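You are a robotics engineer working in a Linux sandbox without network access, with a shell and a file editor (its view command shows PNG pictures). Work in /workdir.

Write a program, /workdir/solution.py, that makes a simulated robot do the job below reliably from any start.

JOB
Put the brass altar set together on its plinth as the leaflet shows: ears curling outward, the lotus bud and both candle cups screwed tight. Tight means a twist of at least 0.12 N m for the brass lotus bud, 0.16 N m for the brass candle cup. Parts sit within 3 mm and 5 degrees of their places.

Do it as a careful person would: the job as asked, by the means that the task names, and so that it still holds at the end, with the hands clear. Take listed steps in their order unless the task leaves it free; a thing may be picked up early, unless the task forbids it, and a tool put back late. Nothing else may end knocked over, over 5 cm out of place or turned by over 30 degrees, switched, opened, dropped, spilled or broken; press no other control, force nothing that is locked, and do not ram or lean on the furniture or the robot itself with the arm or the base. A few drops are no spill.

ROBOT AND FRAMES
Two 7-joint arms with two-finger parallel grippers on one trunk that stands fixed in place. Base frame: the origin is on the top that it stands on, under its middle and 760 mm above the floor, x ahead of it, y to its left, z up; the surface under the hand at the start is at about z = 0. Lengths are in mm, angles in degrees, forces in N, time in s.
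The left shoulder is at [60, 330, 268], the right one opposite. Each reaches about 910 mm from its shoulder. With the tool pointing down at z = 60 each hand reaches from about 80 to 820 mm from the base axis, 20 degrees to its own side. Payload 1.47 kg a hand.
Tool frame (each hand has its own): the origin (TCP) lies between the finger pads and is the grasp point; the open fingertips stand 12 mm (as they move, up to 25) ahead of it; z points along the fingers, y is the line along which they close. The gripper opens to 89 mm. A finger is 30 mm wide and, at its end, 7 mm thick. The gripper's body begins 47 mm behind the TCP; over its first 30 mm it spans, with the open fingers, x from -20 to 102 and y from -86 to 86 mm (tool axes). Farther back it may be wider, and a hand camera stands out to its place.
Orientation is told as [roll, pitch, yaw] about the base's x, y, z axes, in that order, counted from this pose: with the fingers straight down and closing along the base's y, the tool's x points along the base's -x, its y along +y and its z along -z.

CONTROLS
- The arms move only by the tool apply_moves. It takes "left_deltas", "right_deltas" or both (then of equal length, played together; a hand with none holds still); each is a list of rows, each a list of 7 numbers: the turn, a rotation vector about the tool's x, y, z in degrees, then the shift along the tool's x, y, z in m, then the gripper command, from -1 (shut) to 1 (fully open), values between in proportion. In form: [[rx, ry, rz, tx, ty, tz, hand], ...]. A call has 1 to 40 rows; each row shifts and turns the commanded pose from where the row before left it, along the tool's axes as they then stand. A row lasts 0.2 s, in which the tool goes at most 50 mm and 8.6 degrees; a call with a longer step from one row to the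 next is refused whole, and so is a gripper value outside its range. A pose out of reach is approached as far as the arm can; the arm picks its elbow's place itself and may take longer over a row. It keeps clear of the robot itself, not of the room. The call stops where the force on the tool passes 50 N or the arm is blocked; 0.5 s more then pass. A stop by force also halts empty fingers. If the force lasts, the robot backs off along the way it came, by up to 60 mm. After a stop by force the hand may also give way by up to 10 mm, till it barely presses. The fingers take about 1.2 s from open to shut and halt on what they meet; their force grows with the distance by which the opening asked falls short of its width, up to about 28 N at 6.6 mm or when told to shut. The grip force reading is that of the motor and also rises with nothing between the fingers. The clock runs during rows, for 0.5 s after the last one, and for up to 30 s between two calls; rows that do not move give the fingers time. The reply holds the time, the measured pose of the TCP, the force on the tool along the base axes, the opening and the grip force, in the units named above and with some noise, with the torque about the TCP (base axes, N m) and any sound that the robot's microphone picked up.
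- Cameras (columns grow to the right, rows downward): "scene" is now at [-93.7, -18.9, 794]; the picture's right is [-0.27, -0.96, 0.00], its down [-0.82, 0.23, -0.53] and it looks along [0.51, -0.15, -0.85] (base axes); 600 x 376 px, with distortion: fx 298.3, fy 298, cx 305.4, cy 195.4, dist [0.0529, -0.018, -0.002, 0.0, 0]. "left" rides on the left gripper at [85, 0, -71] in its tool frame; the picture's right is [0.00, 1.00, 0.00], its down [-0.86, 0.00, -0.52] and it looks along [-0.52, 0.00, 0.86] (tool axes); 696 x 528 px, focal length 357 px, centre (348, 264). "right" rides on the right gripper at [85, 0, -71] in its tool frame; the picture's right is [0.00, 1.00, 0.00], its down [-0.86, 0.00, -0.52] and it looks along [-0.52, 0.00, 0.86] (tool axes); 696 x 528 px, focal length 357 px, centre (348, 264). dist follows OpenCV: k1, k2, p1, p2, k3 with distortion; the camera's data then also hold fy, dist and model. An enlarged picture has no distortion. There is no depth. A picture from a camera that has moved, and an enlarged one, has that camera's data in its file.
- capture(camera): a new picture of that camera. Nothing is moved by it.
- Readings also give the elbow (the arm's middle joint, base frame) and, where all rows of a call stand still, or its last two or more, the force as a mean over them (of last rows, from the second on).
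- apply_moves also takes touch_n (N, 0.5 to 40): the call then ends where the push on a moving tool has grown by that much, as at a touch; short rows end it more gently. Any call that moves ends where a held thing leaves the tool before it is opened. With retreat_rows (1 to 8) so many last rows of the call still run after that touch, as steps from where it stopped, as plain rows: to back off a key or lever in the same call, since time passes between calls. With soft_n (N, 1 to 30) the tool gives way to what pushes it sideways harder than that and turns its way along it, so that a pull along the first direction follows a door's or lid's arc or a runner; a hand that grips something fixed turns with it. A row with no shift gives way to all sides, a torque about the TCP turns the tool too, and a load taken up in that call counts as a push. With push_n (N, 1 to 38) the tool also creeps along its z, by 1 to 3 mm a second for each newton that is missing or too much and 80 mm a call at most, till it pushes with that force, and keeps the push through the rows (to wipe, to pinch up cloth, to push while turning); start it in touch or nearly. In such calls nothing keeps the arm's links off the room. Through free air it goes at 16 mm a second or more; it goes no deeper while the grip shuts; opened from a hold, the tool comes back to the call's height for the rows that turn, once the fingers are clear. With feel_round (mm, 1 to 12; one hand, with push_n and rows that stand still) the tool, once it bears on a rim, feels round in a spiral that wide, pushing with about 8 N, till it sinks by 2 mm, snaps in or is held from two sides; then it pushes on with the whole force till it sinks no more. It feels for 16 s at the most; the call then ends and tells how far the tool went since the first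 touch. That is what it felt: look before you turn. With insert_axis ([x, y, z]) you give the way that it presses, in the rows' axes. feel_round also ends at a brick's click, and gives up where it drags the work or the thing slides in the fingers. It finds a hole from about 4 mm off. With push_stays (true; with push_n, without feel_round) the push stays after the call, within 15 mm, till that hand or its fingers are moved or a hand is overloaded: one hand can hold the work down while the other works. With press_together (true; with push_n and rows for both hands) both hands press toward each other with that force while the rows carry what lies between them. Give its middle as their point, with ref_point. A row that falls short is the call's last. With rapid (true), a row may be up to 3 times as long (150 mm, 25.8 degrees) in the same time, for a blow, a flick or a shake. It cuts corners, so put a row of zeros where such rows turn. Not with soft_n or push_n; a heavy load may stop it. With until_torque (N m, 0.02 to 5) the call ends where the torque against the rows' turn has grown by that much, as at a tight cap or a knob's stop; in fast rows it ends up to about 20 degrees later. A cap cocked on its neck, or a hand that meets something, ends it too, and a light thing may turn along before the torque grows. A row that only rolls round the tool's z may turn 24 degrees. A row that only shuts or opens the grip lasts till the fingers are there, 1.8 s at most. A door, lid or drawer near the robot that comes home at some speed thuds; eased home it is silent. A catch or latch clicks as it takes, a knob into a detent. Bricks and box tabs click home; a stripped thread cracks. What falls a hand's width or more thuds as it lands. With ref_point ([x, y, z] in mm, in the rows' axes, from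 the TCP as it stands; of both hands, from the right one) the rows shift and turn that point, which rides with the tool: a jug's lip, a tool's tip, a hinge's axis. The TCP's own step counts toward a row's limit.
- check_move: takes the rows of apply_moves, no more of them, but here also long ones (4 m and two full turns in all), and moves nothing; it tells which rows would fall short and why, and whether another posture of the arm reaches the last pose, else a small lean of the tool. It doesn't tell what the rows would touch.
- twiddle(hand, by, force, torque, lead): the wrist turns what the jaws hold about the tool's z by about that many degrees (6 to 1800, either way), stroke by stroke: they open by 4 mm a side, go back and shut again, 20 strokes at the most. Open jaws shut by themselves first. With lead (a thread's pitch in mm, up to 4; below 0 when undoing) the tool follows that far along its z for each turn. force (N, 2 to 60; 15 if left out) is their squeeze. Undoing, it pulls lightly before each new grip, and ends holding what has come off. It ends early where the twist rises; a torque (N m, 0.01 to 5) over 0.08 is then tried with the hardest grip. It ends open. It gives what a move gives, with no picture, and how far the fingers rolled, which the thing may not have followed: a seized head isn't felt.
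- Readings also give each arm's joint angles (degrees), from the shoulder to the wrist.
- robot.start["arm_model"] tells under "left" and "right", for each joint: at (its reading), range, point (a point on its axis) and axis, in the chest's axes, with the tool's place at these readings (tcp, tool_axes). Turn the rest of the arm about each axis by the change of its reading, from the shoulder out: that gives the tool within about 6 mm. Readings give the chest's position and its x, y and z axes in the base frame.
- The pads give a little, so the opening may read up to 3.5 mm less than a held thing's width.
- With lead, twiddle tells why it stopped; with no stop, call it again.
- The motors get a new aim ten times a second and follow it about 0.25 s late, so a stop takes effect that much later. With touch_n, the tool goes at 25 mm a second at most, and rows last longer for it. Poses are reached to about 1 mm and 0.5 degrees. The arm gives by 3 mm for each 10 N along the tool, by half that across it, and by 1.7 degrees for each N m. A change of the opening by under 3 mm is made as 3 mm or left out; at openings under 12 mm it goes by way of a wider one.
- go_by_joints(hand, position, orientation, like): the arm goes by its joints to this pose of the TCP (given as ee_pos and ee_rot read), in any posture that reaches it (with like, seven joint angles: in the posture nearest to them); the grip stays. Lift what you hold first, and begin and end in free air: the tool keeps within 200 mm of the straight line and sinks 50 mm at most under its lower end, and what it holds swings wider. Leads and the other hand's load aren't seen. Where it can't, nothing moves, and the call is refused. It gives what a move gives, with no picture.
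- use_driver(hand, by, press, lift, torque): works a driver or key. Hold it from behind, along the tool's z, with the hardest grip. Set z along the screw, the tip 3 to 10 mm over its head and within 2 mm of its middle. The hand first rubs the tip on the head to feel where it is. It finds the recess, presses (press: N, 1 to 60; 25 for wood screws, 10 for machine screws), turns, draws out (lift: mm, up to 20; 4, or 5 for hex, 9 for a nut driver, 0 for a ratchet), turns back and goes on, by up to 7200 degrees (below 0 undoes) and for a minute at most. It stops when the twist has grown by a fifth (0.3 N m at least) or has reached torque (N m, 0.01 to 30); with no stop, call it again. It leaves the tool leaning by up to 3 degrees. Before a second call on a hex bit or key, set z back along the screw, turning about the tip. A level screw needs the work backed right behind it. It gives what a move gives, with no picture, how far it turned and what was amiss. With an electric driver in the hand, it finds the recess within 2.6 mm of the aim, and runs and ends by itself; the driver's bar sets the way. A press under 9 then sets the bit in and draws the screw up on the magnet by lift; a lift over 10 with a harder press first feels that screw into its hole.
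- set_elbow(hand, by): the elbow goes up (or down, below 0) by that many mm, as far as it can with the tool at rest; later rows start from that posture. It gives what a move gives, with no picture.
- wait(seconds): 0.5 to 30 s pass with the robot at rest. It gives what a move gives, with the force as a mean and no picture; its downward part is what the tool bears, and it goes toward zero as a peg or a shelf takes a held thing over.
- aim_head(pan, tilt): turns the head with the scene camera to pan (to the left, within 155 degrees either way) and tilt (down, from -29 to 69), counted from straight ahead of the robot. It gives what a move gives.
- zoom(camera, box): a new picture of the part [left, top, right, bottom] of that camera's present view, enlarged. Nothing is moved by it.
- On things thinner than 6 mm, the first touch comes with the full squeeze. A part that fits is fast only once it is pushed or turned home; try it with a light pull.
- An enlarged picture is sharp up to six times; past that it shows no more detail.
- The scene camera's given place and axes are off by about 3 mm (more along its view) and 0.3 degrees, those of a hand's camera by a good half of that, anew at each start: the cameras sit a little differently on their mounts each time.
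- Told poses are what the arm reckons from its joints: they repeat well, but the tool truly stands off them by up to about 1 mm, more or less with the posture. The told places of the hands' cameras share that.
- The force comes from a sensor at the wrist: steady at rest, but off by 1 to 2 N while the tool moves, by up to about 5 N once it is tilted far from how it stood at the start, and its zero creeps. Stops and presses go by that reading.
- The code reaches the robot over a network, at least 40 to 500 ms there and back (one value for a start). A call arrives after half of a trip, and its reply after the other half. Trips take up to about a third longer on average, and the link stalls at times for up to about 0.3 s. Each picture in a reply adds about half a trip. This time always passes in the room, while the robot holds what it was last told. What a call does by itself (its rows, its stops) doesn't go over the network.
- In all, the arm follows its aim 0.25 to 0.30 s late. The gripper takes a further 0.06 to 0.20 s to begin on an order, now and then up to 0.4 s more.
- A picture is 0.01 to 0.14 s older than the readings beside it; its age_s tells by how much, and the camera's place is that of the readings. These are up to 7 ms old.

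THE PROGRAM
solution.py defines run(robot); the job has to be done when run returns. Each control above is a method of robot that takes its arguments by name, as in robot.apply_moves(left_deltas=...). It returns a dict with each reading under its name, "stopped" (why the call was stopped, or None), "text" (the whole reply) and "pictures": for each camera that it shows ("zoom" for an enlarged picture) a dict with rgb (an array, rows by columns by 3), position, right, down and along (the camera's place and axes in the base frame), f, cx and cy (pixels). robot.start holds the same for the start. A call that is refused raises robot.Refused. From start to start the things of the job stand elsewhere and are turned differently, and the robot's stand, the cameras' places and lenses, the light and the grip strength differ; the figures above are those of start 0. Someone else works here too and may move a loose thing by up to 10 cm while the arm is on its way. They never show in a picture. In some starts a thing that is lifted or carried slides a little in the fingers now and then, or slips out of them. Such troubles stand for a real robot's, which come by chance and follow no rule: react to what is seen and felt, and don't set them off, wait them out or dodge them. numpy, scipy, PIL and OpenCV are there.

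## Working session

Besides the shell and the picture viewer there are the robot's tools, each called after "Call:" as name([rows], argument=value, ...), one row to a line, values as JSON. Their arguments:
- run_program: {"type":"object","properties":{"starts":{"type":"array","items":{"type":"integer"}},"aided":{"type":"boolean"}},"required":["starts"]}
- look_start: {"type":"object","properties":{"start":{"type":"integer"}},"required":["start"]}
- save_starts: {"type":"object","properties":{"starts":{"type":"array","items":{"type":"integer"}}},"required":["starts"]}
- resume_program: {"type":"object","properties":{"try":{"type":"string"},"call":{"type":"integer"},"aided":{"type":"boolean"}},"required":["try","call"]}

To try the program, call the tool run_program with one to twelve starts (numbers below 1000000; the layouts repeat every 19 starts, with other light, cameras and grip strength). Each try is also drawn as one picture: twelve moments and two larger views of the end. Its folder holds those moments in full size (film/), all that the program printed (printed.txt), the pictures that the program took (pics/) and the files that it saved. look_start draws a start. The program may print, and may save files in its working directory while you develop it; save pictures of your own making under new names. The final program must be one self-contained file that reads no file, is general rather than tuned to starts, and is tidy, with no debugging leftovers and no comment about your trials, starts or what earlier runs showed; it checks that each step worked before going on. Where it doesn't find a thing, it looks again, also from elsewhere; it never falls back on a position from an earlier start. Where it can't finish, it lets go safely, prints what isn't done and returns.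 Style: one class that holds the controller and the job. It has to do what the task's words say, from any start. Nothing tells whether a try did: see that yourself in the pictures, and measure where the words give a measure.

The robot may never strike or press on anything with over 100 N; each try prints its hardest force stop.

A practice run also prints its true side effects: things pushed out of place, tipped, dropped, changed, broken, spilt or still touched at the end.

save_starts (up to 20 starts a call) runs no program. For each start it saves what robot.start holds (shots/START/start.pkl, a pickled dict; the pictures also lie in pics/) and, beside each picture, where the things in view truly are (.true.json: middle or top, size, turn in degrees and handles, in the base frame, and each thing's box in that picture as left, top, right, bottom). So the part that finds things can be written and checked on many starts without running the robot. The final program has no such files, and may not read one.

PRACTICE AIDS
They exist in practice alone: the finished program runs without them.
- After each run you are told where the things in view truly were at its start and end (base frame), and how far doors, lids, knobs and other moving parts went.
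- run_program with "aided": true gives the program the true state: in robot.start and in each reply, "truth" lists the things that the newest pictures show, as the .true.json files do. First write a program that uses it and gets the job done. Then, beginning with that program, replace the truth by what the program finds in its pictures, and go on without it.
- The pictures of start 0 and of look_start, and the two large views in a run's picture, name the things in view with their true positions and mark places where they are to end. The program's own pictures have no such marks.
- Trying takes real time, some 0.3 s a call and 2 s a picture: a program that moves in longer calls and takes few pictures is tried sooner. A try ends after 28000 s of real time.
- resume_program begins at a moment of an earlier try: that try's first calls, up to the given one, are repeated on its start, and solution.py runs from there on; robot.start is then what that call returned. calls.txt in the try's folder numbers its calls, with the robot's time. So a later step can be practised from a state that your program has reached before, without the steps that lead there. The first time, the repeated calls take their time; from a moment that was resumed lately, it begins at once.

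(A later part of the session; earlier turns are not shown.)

Call:
run_program(starts=[160,161,162,163,164,165,167,169,174,176])

```text
start 160: the program ran to its end; ended at 1330 s after 665 calls; force stops 0; side effects: none; picture: runs/057_start160/film.png
truly, at the start (base frame, mm): rosewood plinth middle [385.0, -112.0, 16.0], turned -51.0 degrees; brass censer middle [295.0, -211.0, 47.0], turned -53.0 degrees; brass ear middle [173.0, 84.0, 44.0], turned -72.0 degrees; brass ear middle [193.0, 22.0, 44.0], turned -72.0 degrees; censer lid middle [200.0, -316.0, 23.0], turned 38.0 degrees; brass candlestick middle [423.0, -335.0, 62.0], turned -12.0 degrees; brass drip pan middle [513.0, -301.0, 8.0], turned -51.0 degrees; brass candlestick middle [324.0, -379.0, 62.0], turned 9.0 degrees; brass drip pan middle [520.0, -398.0, 8.0], turned -46.0 degrees; brass candle cup middle [265.0, -301.0, 13.0], turned -147.0 degrees; brass candle cup middle [400.0, -441.0, 13.0], turned 3.0 degrees; altar set leaflet middle [532.0, 13.0, 133.0], turned -52.0 degrees; slotted block middle [182.0, 57.0, 11.0], turned -72.0 degrees; blue plug middle [545.0, -546.0, 7.0], turned -51.0 degrees
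truly, at the end (base frame, mm): rosewood plinth middle [385.0, -111.0, 16.0], turned -52.0 degrees; brass censer middle [385.0, -111.0, 72.0], turned -52.0 degrees; brass ear middle [344.0, -57.0, 113.0], turned 128.0 degrees; brass ear middle [427.0, -163.0, 113.0], turned -52.0 degrees; censer lid middle [385.0, -111.0, 134.0], turned -156.0 degrees; brass candlestick middle [459.0, -205.0, 87.0], turned 41.0 degrees; brass drip pan middle [310.0, -16.0, 137.0], turned -140.0 degrees; brass candlestick middle [310.0, -17.0, 87.0], turned 71.0 degrees; brass drip pan middle [460.0, -205.0, 137.0], turned 67.0 degrees; brass lotus bud middle [385.0, -111.0, 165.0], turned -127.0 degrees; brass candle cup middle [310.0, -17.0, 155.0], turned -173.0 degrees; brass candle cup middle [459.0, -205.0, 155.0], turned -56.0 degrees
The altar set is put together.

start 161: the program ran to its end; ended at 1251 s after 632 calls; force stops 0; side effects: none; picture: runs/057_start161/film.png
truly, at the start (base frame, mm): rosewood plinth middle [392.0, -89.0, 16.0], turned -49.0 degrees; brass censer middle [310.0, -189.0, 47.0], turned -47.0 degrees; brass ear middle [223.0, 134.0, 44.0], turned -58.0 degrees; brass ear middle [257.0, 79.0, 44.0], turned -58.0 degrees; censer lid middle [206.0, -329.0, 23.0], turned 72.0 degrees; brass candlestick middle [431.0, -303.0, 62.0], turned -49.0 degrees; brass drip pan middle [526.0, -270.0, 8.0], turned -50.0 degrees; brass candlestick middle [336.0, -372.0, 62.0], turned -172.0 degrees; brass drip pan middle [557.0, -397.0, 8.0], turned 92.0 degrees; brass lotus bud middle [150.0, -18.0, 13.0], turned 80.0 degrees; brass candle cup middle [299.0, -460.0, 13.0], turned 141.0 degrees; brass candle cup middle [463.0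, -375.0, 13.0], turned -76.0 degrees; altar set leaflet middle [518.0, 62.0, 133.0], turned -54.0 degrees; slotted block middle [238.0, 110.0, 11.0], turned -58.0 degrees
truly, at the end (base frame, mm): rosewood plinth middle [393.0, -89.0, 16.0], turned -49.0 degrees; brass censer middle [393.0, -89.0, 72.0], turned -50.0 degrees; brass ear middle [350.0, -36.0, 113.0], turned 130.0 degrees; brass ear middle [436.0, -141.0, 113.0], turned -51.0 degrees; censer lid middle [394.0, -88.0, 134.0], turned -23.0 degrees; brass candlestick middle [471.0, -179.0, 87.0], turned 3.0 degrees; brass drip pan middle [472.0, -179.0, 137.0], turned 32.0 degrees; brass candlestick middle [314.0, 3.0, 87.0], turned -111.0 degrees; brass drip pan middle [314.0, 4.0, 137.0], turned -25.0 degrees; brass lotus bud middle [394.0, -88.0, 165.0], turned 175.0 degrees; brass candle cup middle [471.0, -179.0, 155.0], turned -53.0 degrees; brass candle cup middle [314.0, 3.0, 155.0], turned 10.0 degrees
The altar set is put together.

start 162: the program ran to its end; ended at 1188 s after 605 calls; force stops 0; side effects: none; picture: runs/057_start162/film.png
truly, at the start (base frame, mm): rosewood plinth middle [370.0, -159.0, 16.0], turned -39.0 degrees; brass censer middle [289.0, -262.0, 47.0], turned -44.0 degrees; brass ear middle [142.0, 42.0, 44.0], turned -36.0 degrees; brass ear middle [195.0, 4.0, 44.0], turned -36.0 degrees; brass candlestick middle [492.0, -396.0, 62.0], turned 11.0 degrees; brass drip pan middle [536.0, -317.0, 8.0], turned -39.0 degrees; brass candlestick middle [364.0, -376.0, 62.0], turned 10.0 degrees; brass drip pan middle [581.0, -463.0, 8.0], turned -108.0 degrees; brass lotus bud middle [156.0, -129.0, 13.0], turned -65.0 degrees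; brass candle cup middle [526.0, -538.0, 13.0], turned -76.0 degrees; altar set leaflet middle [462.0, 41.0, 133.0], turned -31.0 degrees; blue plug middle [619.0, -549.0, 7.0], turned -39.0 degrees; yellow plug middle [650.0, -574.0, 7.0], turned -39.0 degrees; green plug middle [681.0, -599.0, 7.0], turned -39.0 degrees; slotted block middle [165.0, 25.0, 11.0], turned -36.0 degrees; left party speaker middle [823.0, -434.0, 87.0], turned -39.0 degrees
truly, at the end (base frame, mm): rosewood plinth middle [371.0, -159.0, 16.0], turned -39.0 degrees; brass censer middle [372.0, -159.0, 72.0], turned -40.0 degrees; brass ear middle [320.0, -115.0, 113.0], turned 140.0 degrees; brass ear middle [424.0, -202.0, 113.0], turned -40.0 degrees; censer lid middle [372.0, -160.0, 134.0], turned 160.0 degrees; brass candlestick middle [463.0, -235.0, 87.0], turned 70.0 degrees; brass drip pan middle [277.0, -83.0, 137.0], turned 52.0 degrees; brass candlestick middle [277.0, -83.0, 87.0], turned 86.0 degrees; brass drip pan middle [463.0, -234.0, 137.0], turned 14.0 degrees; brass lotus bud middle [372.0, -160.0, 165.0], turned -8.0 degrees; brass candle cup middle [277.0, -83.0, 155.0], turned 153.0 degrees; brass candle cup middle [463.0, -235.0, 155.0], turned 97.0 degrees
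The altar set is put together.

start 163: the program ran to its end; ended at 1349 s after 574 calls; force stops 0; side effects: none; picture: runs/057_start163/film.png
truly, at the start (base frame, mm): rosewood plinth middle [405.0, -87.0, 16.0], turned -38.0 degrees; brass censer middle [339.0, -207.0, 47.0], turned -41.0 degrees; brass ear middle [125.0, 53.0, 44.0], turned -40.0 degrees; brass ear middle [175.0, 11.0, 44.0], turned -40.0 degrees; censer lid middle [191.0, -140.0, 23.0], turned -74.0 degrees; brass candlestick middle [486.0, -279.0, 62.0], turned 160.0 degrees; brass drip pan middle [573.0, -242.0, 8.0], turned -38.0 degrees; brass candlestick middle [420.0, -340.0, 62.0], turned 82.0 degrees; brass drip pan middle [660.0, -359.0, 8.0], turned -11.0 degrees; brass lotus bud middle [415.0, -431.0, 13.0], turned 132.0 degrees; brass candle cup middle [566.0, -339.0, 13.0], turned -80.0 degrees; altar set leaflet middle [505.0, 97.0, 133.0], turned -33.0 degrees; blue plug middle [660.0, -473.0, 7.0], turned -38.0 degrees; yellow plug middle [692.0, -497.0, 7.0], turned -38.0 degrees; green plug middle [723.0, -522.0, 7.0], turned -38.0 degrees
truly, at the end (base frame, mm): rosewood plinth middle [406.0, -86.0, 16.0], turned -38.0 degrees; brass censer middle [407.0, -86.0, 72.0], turned -39.0 degrees; brass ear middle [354.0, -44.0, 113.0], turned 141.0 degrees; brass ear middle [459.0, -129.0, 113.0], turned -39.0 degrees; censer lid middle [406.0, -87.0, 134.0], turned -85.0 degrees; brass candlestick middle [500.0, -160.0, 87.0], turned -91.0 degrees; brass drip pan middle [500.0, -159.0, 137.0], turned 71.0 degrees; brass candlestick middle [311.0, -11.0, 87.0], turned -143.0 degrees; brass drip pan middle [311.0, -11.0, 137.0], turned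 153.0 degrees; brass lotus bud middle [406.0, -87.0, 165.0], turned -109.0 degrees; brass candle cup middle [500.0, -160.0, 155.0], turned 110.0 degrees; brass candle cup middle [311.0, -11.0, 155.0], turned -39.0 degrees
The altar set is put together.

start 164: the program ran to its end; ended at 1546 s after 742 calls; force stops 1, the hardest at 50 N; side effects: none; picture: runs/057_start164/film.png
truly, at the start (base frame, mm): rosewood plinth middle [360.0, -109.0, 16.0], turned -42.0 degrees; brass censer middle [276.0, -207.0, 47.0], turned -46.0 degrees; brass ear middle [139.0, 58.0, 44.0], turned -27.0 degrees; brass ear middle [197.0, 29.0, 44.0], turned -27.0 degrees; censer lid middle [208.0, -283.0, 23.0], turned -47.0 degrees; brass candlestick middle [357.0, -459.0, 62.0], turned -26.0 degrees; brass drip pan middle [525.0, -297.0, 8.0], turned -34.0 degrees; brass drip pan middle [498.0, -465.0, 8.0], turned 135.0 degrees; brass lotus bud middle [196.0, -103.0, 13.0], turned 166.0 degrees; brass candle cup middle [416.0, -359.0, 13.0], turned -69.0 degrees; brass candle cup middle [566.0, -380.0, 13.0], turned 32.0 degrees; altar set leaflet middle [506.0, 92.0, 133.0], turned -56.0 degrees; blue plug middle [586.0, -513.0, 7.0], turned -42.0 degrees; yellow plug middle [615.0, -540.0, 7.0], turned -42.0 degrees; green plug middle [645.0, -567.0, 7.0], turned -42.0 degrees; slotted block middle [164.0, 46.0, 11.0], turned -27.0 degrees
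truly, at the end (base frame, mm): rosewood plinth middle [361.0, -110.0, 16.0], turned -43.0 degrees; brass censer middle [362.0, -109.0, 72.0], turned -43.0 degrees; brass ear middle [313.0, -64.0, 113.0], turned 138.0 degrees; brass ear middle [412.0, -155.0, 113.0], turned -42.0 degrees; censer lid middle [362.0, -109.0, 134.0], turned -122.0 degrees; brass candlestick middle [273.0, -28.0, 87.0], turned 26.0 degrees; brass drip pan middle [273.0, -27.0, 137.0], turned 77.0 degrees; brass candlestick middle [449.0, -190.0, 87.0], turned 77.0 degrees; brass drip pan middle [448.0, -190.0, 137.0], turned -145.0 degrees; brass lotus bud middle [362.0, -109.0, 165.0], turned -103.0 degrees; brass candle cup middle [273.0, -28.0, 155.0], turned -32.0 degrees; brass candle cup middle [449.0, -190.0, 155.0], turned 23.0 degrees
Trouble: the lid slipped out of the fingers.
The altar set is put together.

start 165: the program ran to its end; ended at 1293 s after 603 calls; force stops 0; side effects: none; picture: runs/057_start165/film.png
truly, at the start (base frame, mm): rosewood plinth middle [333.0, -173.0, 16.0], turned -40.0 degrees; brass censer middle [251.0, -278.0, 47.0], turned -41.0 degrees; brass ear middle [121.0, 27.0, 44.0], turned -44.0 degrees; brass ear middle [168.0, -18.0, 44.0], turned -44.0 degrees; censer lid middle [250.0, -439.0, 23.0], turned -138.0 degrees; brass candlestick middle [74.0, -119.0, 62.0], turned -56.0 degrees; brass drip pan middle [473.0, -347.0, 8.0], turned -36.0 degrees; brass candlestick middle [332.0, -521.0, 62.0], turned 155.0 degrees; brass drip pan middle [486.0, -473.0, 8.0], turned -114.0 degrees; brass candle cup middle [333.0, -386.0, 13.0], turned 76.0 degrees; brass candle cup middle [588.0, -456.0, 13.0],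 turned 7.0 degrees; altar set leaflet middle [410.0, 24.0, 133.0], turned -38.0 degrees; blue plug middle [575.0, -567.0, 7.0], turned -40.0 degrees; yellow plug middle [606.0, -593.0, 7.0], turned -40.0 degrees; slotted block middle [141.0, 7.0, 11.0], turned -44.0 degrees; green plug middle [637.0, -618.0, 7.0], turned -40.0 degrees
truly, at the end (base frame, mm): rosewood plinth middle [334.0, -173.0, 16.0], turned -40.0 degrees; brass censer middle [334.0, -173.0, 72.0], turned -41.0 degrees; brass ear middle [283.0, -128.0, 113.0], turned 138.0 degrees; brass ear middle [385.0, -217.0, 113.0], turned -41.0 degrees; censer lid middle [333.0, -173.0, 134.0], turned 0.0 degrees; brass candlestick middle [425.0, -249.0, 87.0], turned 31.0 degrees; brass drip pan middle [241.0, -95.0, 137.0], turned -162.0 degrees; brass candlestick middle [241.0, -95.0, 87.0], turned -136.0 degrees; brass drip pan middle [426.0, -248.0, 137.0], turned -148.0 degrees; brass lotus bud middle [333.0, -173.0, 165.0], turned -160.0 degrees; brass candle cup middle [241.0, -95.0, 155.0], turned 120.0 degrees; brass candle cup middle [425.0, -249.0, 155.0], turned -132.0 degrees
The altar set is put together.

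start 167: the program ran to its end; ended at 1370 s after 655 calls; force stops 0; side effects: none; picture: runs/057_start167/film.png
truly, at the start (base frame, mm): rosewood plinth middle [328.0, -140.0, 16.0], turned -43.0 degrees; brass censer middle [167.0, -166.0, 47.0], turned 139.0 degrees; brass ear middle [116.0, 68.0, 44.0], turned -29.0 degrees; brass ear middle [173.0, 37.0, 44.0], turned -29.0 degrees; censer lid middle [198.0, -467.0, 23.0], turned -56.0 degrees; brass candlestick middle [344.0, -315.0, 62.0], turned 13.0 degrees; brass drip pan middle [447.0, -370.0, 8.0], turned 122.0 degrees; brass candlestick middle [289.0, -385.0, 62.0], turned 140.0 degrees; brass drip pan middle [550.0, -395.0, 8.0], turned -63.0 degrees; brass lotus bud middle [332.0, -480.0, 13.0], turned 164.0 degrees; brass candle cup middle [233.0, -322.0, 13.0], turned 146.0 degrees; brass candle cup middle [600.0, -485.0, 13.0], turned -79.0 degrees; altar set leaflet middle [469.0, 39.0, 133.0], turned -35.0 degrees; slotted block middle [141.0, 54.0, 11.0], turned -29.0 degrees; blue plug middle [548.0, -547.0, 7.0], turned -43.0 degrees; yellow plug middle [577.0, -575.0, 7.0], turned -43.0 degrees
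truly, at the end (base frame, mm): rosewood plinth middle [329.0, -140.0, 16.0], turned -43.0 degrees; brass censer middle [330.0, -140.0, 72.0], turned 136.0 degrees; brass ear middle [379.0, -187.0, 113.0], turned -44.0 degrees; brass ear middle [281.0, -93.0, 113.0], turned 136.0 degrees; censer lid middle [330.0, -140.0, 134.0], turned 66.0 degrees; brass candlestick middle [417.0, -221.0, 87.0], turned -107.0 degrees; brass drip pan middle [242.0, -57.0, 137.0], turned -162.0 degrees; brass candlestick middle [242.0, -57.0, 87.0], turned -142.0 degrees; brass drip pan middle [417.0, -222.0, 137.0], turned -109.0 degrees; brass lotus bud middle [330.0, -140.0, 165.0], turned -90.0 degrees; brass candle cup middle [242.0, -57.0, 155.0], turned -14.0 degrees; brass candle cup middle [417.0, -221.0, 155.0], turned -95.0 degrees
The altar set is put together.

start 169: the program ran to its end; ended at 1307 s after 674 calls; force stops 0; side effects: none; picture: runs/057_start169/film.png
truly, at the start (base frame, mm): rosewood plinth middle [351.0, -131.0, 16.0], turned -44.0 degrees; brass censer middle [292.0, -245.0, 47.0], turned -45.0 degrees; brass ear middle [149.0, 63.0, 44.0], turned -45.0 degrees; brass ear middle [195.0, 17.0, 44.0], turned -45.0 degrees; censer lid middle [200.0, -297.0, 23.0], turned -43.0 degrees; brass candlestick middle [257.0, -362.0, 62.0], turned 129.0 degrees; brass drip pan middle [404.0, -348.0, 8.0], turned -45.0 degrees; brass candlestick middle [345.0, -447.0, 62.0], turned 145.0 degrees; brass drip pan middle [517.0, -362.0, 8.0], turned -141.0 degrees; brass lotus bud middle [158.0, -30.0, 13.0], turned 145.0 degrees; brass candle cup middle [278.0, -484.0, 13.0], turned -10.0 degrees; brass candle cup middle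 [528.0, -498.0, 13.0], turned -107.0 degrees; altar set leaflet middle [474.0, 60.0, 133.0], turned -37.0 degrees; blue plug middle [590.0, -536.0, 7.0], turned -43.0 degrees; yellow plug middle [619.0, -563.0, 7.0], turned -43.0 degrees; slotted block middle [169.0, 43.0, 11.0], turned -45.0 degrees
truly, at the end (base frame, mm): rosewood plinth middle [352.0, -131.0, 16.0], turned -44.0 degrees; brass censer middle [353.0, -131.0, 72.0], turned -44.0 degrees; brass ear middle [305.0, -84.0, 113.0], turned 136.0 degrees; brass ear middle [401.0, -178.0, 113.0], turned -44.0 degrees; censer lid middle [352.0, -131.0, 134.0], turned 178.0 degrees; brass candlestick middle [438.0, -214.0, 87.0], turned -119.0 degrees; brass drip pan middle [266.0, -47.0, 137.0], turned 48.0 degrees; brass candlestick middle [266.0, -47.0, 87.0], turned -152.0 degrees; brass drip pan middle [438.0, -215.0, 137.0], turned 31.0 degrees; brass lotus bud middle [352.0, -131.0, 165.0], turned 16.0 degrees; brass candle cup middle [266.0, -47.0, 155.0], turned 131.0 degrees; brass candle cup middle [438.0, -214.0, 155.0], turned 103.0 degrees
The altar set is put together.

start 174: the program ran to its end; ended at 1885 s after 896 calls; force stops 0; side effects: none; picture: runs/057_start174/film.png
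truly, at the start (base frame, mm): rosewood plinth middle [305.0, -165.0, 16.0], turned -48.0 degrees; brass censer middle [193.0, -211.0, 47.0], turned -50.0 degrees; brass ear middle [117.0, 48.0, 44.0], turned -61.0 degrees; brass ear middle [149.0, -9.0, 44.0], turned -61.0 degrees; censer lid middle [88.0, -95.0, 23.0], turned 115.0 degrees; brass candlestick middle [200.0, -371.0, 62.0], turned 158.0 degrees; brass drip pan middle [430.0, -385.0, 8.0], turned -53.0 degrees; brass drip pan middle [469.0, -486.0, 8.0], turned 31.0 degrees; brass lotus bud middle [253.0, -431.0, 13.0], turned 36.0 degrees; brass candle cup middle [317.0, -318.0, 13.0], turned -154.0 degrees; brass candle cup middle [417.0, -566.0, 13.0], turned -55.0 degrees; altar set leaflet middle [439.0, -15.0, 133.0], turned -43.0 degrees; blue plug middle [491.0, -589.0, 7.0], turned -48.0 degrees; yellow plug middle [518.0, -618.0, 7.0], turned -48.0 degrees; green plug middle [544.0, -648.0, 7.0], turned -48.0 degrees; slotted block middle [131.0, 23.0, 11.0], turned -61.0 degrees
truly, at the end (base frame, mm): rosewood plinth middle [306.0, -164.0, 16.0], turned -48.0 degrees; brass censer middle [307.0, -164.0, 72.0], turned -48.0 degrees; brass ear middle [262.0, -114.0, 113.0], turned 133.0 degrees; brass ear middle [352.0, -215.0, 113.0], turned -50.0 degrees; censer lid middle [308.0, -164.0, 134.0], turned 80.0 degrees; brass candlestick middle [387.0, -252.0, 87.0], turned -153.0 degrees; brass drip pan middle [225.0, -74.0, 137.0], turned 173.0 degrees; brass candlestick middle [225.0, -75.0, 87.0], turned -117.0 degrees; brass drip pan middle [386.0, -252.0, 137.0], turned 80.0 degrees; brass lotus bud middle [308.0, -164.0, 165.0], turned 137.0 degrees; brass candle cup middle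 [387.0, -252.0, 155.0], turned 113.0 degrees; brass candle cup middle [225.0, -75.0, 155.0], turned -77.0 degrees
Trouble: the cup slipped out of the fingers.
Trouble: the cup slipped out of the fingers.
Trouble: the bud is not where it was.
Trouble: the bud is not where it was.
Trouble: the bud is not where it was.
The altar set is put together.

start 176: the program ran to its end; ended at 1479 s after 758 calls; force stops 0; side effects: none; picture: runs/057_start176/film.png
truly, at the start (base frame, mm): rosewood plinth middle [410.0, -63.0, 16.0], turned -96.0 degrees; brass censer middle [295.0, 19.0, 47.0], turned -88.0 degrees; brass ear middle [376.0, 234.0, 44.0], turned -62.0 degrees; brass ear middle [407.0, 177.0, 44.0], turned -62.0 degrees; censer lid middle [160.0, -55.0, 23.0], turned -116.0 degrees; brass candlestick middle [298.0, -140.0, 62.0], turned 57.0 degrees; brass drip pan middle [321.0, -270.0, 8.0], turned -3.0 degrees; brass candlestick middle [47.0, -103.0, 62.0], turned -34.0 degrees; brass drip pan middle [306.0, -462.0, 8.0], turned -13.0 degrees; brass lotus bud middle [135.0, -190.0, 13.0], turned -162.0 degrees; brass candle cup middle [182.0, -299.0, 13.0], turned -171.0 degrees; brass candle cup middle [252.0, -378.0, 13.0], turned -98.0 degrees; altar set leaflet middle [647.0, 15.0, 133.0], turned -111.0 degrees; slotted block middle [389.0, 209.0, 11.0], turned -62.0 degrees; left party speaker middle [424.0, -592.0, 87.0], turned -96.0 degrees
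truly, at the end (base frame, mm): rosewood plinth middle [412.0, -62.0, 16.0], turned -96.0 degrees; brass censer middle [413.0, -61.0, 72.0], turned -97.0 degrees; brass ear middle [421.0, 6.0, 113.0], turned 83.0 degrees; brass ear middle [405.0, -129.0, 113.0], turned -97.0 degrees; censer lid middle [413.0, -62.0, 134.0], turned 166.0 degrees; brass candlestick middle [398.0, -181.0, 87.0], turned 154.0 degrees; brass drip pan middle [397.0, -180.0, 137.0], turned 64.0 degrees; brass candlestick middle [425.0, 58.0, 87.0], turned 11.0 degrees; brass drip pan middle [425.0, 57.0, 137.0], turned 32.0 degrees; brass lotus bud middle [413.0, -62.0, 165.0], turned 125.0 degrees; brass candle cup middle [425.0, 58.0, 155.0], turned -24.0 degrees; brass candle cup middle [398.0, -181.0, 155.0], turned -62.0 degrees; microphone receiver middle [416.0, -752.0, 37.0], turned -96.0 degrees; left party speaker middle [424.0, -592.0, 87.0], turned -96.0 degrees; wiring chart middle [641.0, -803.0, 133.0], turned -96.0 degrees
Trouble: the cup slipped out of the fingers.
Trouble: the fingers missed the cup.
The altar set is put together.
```

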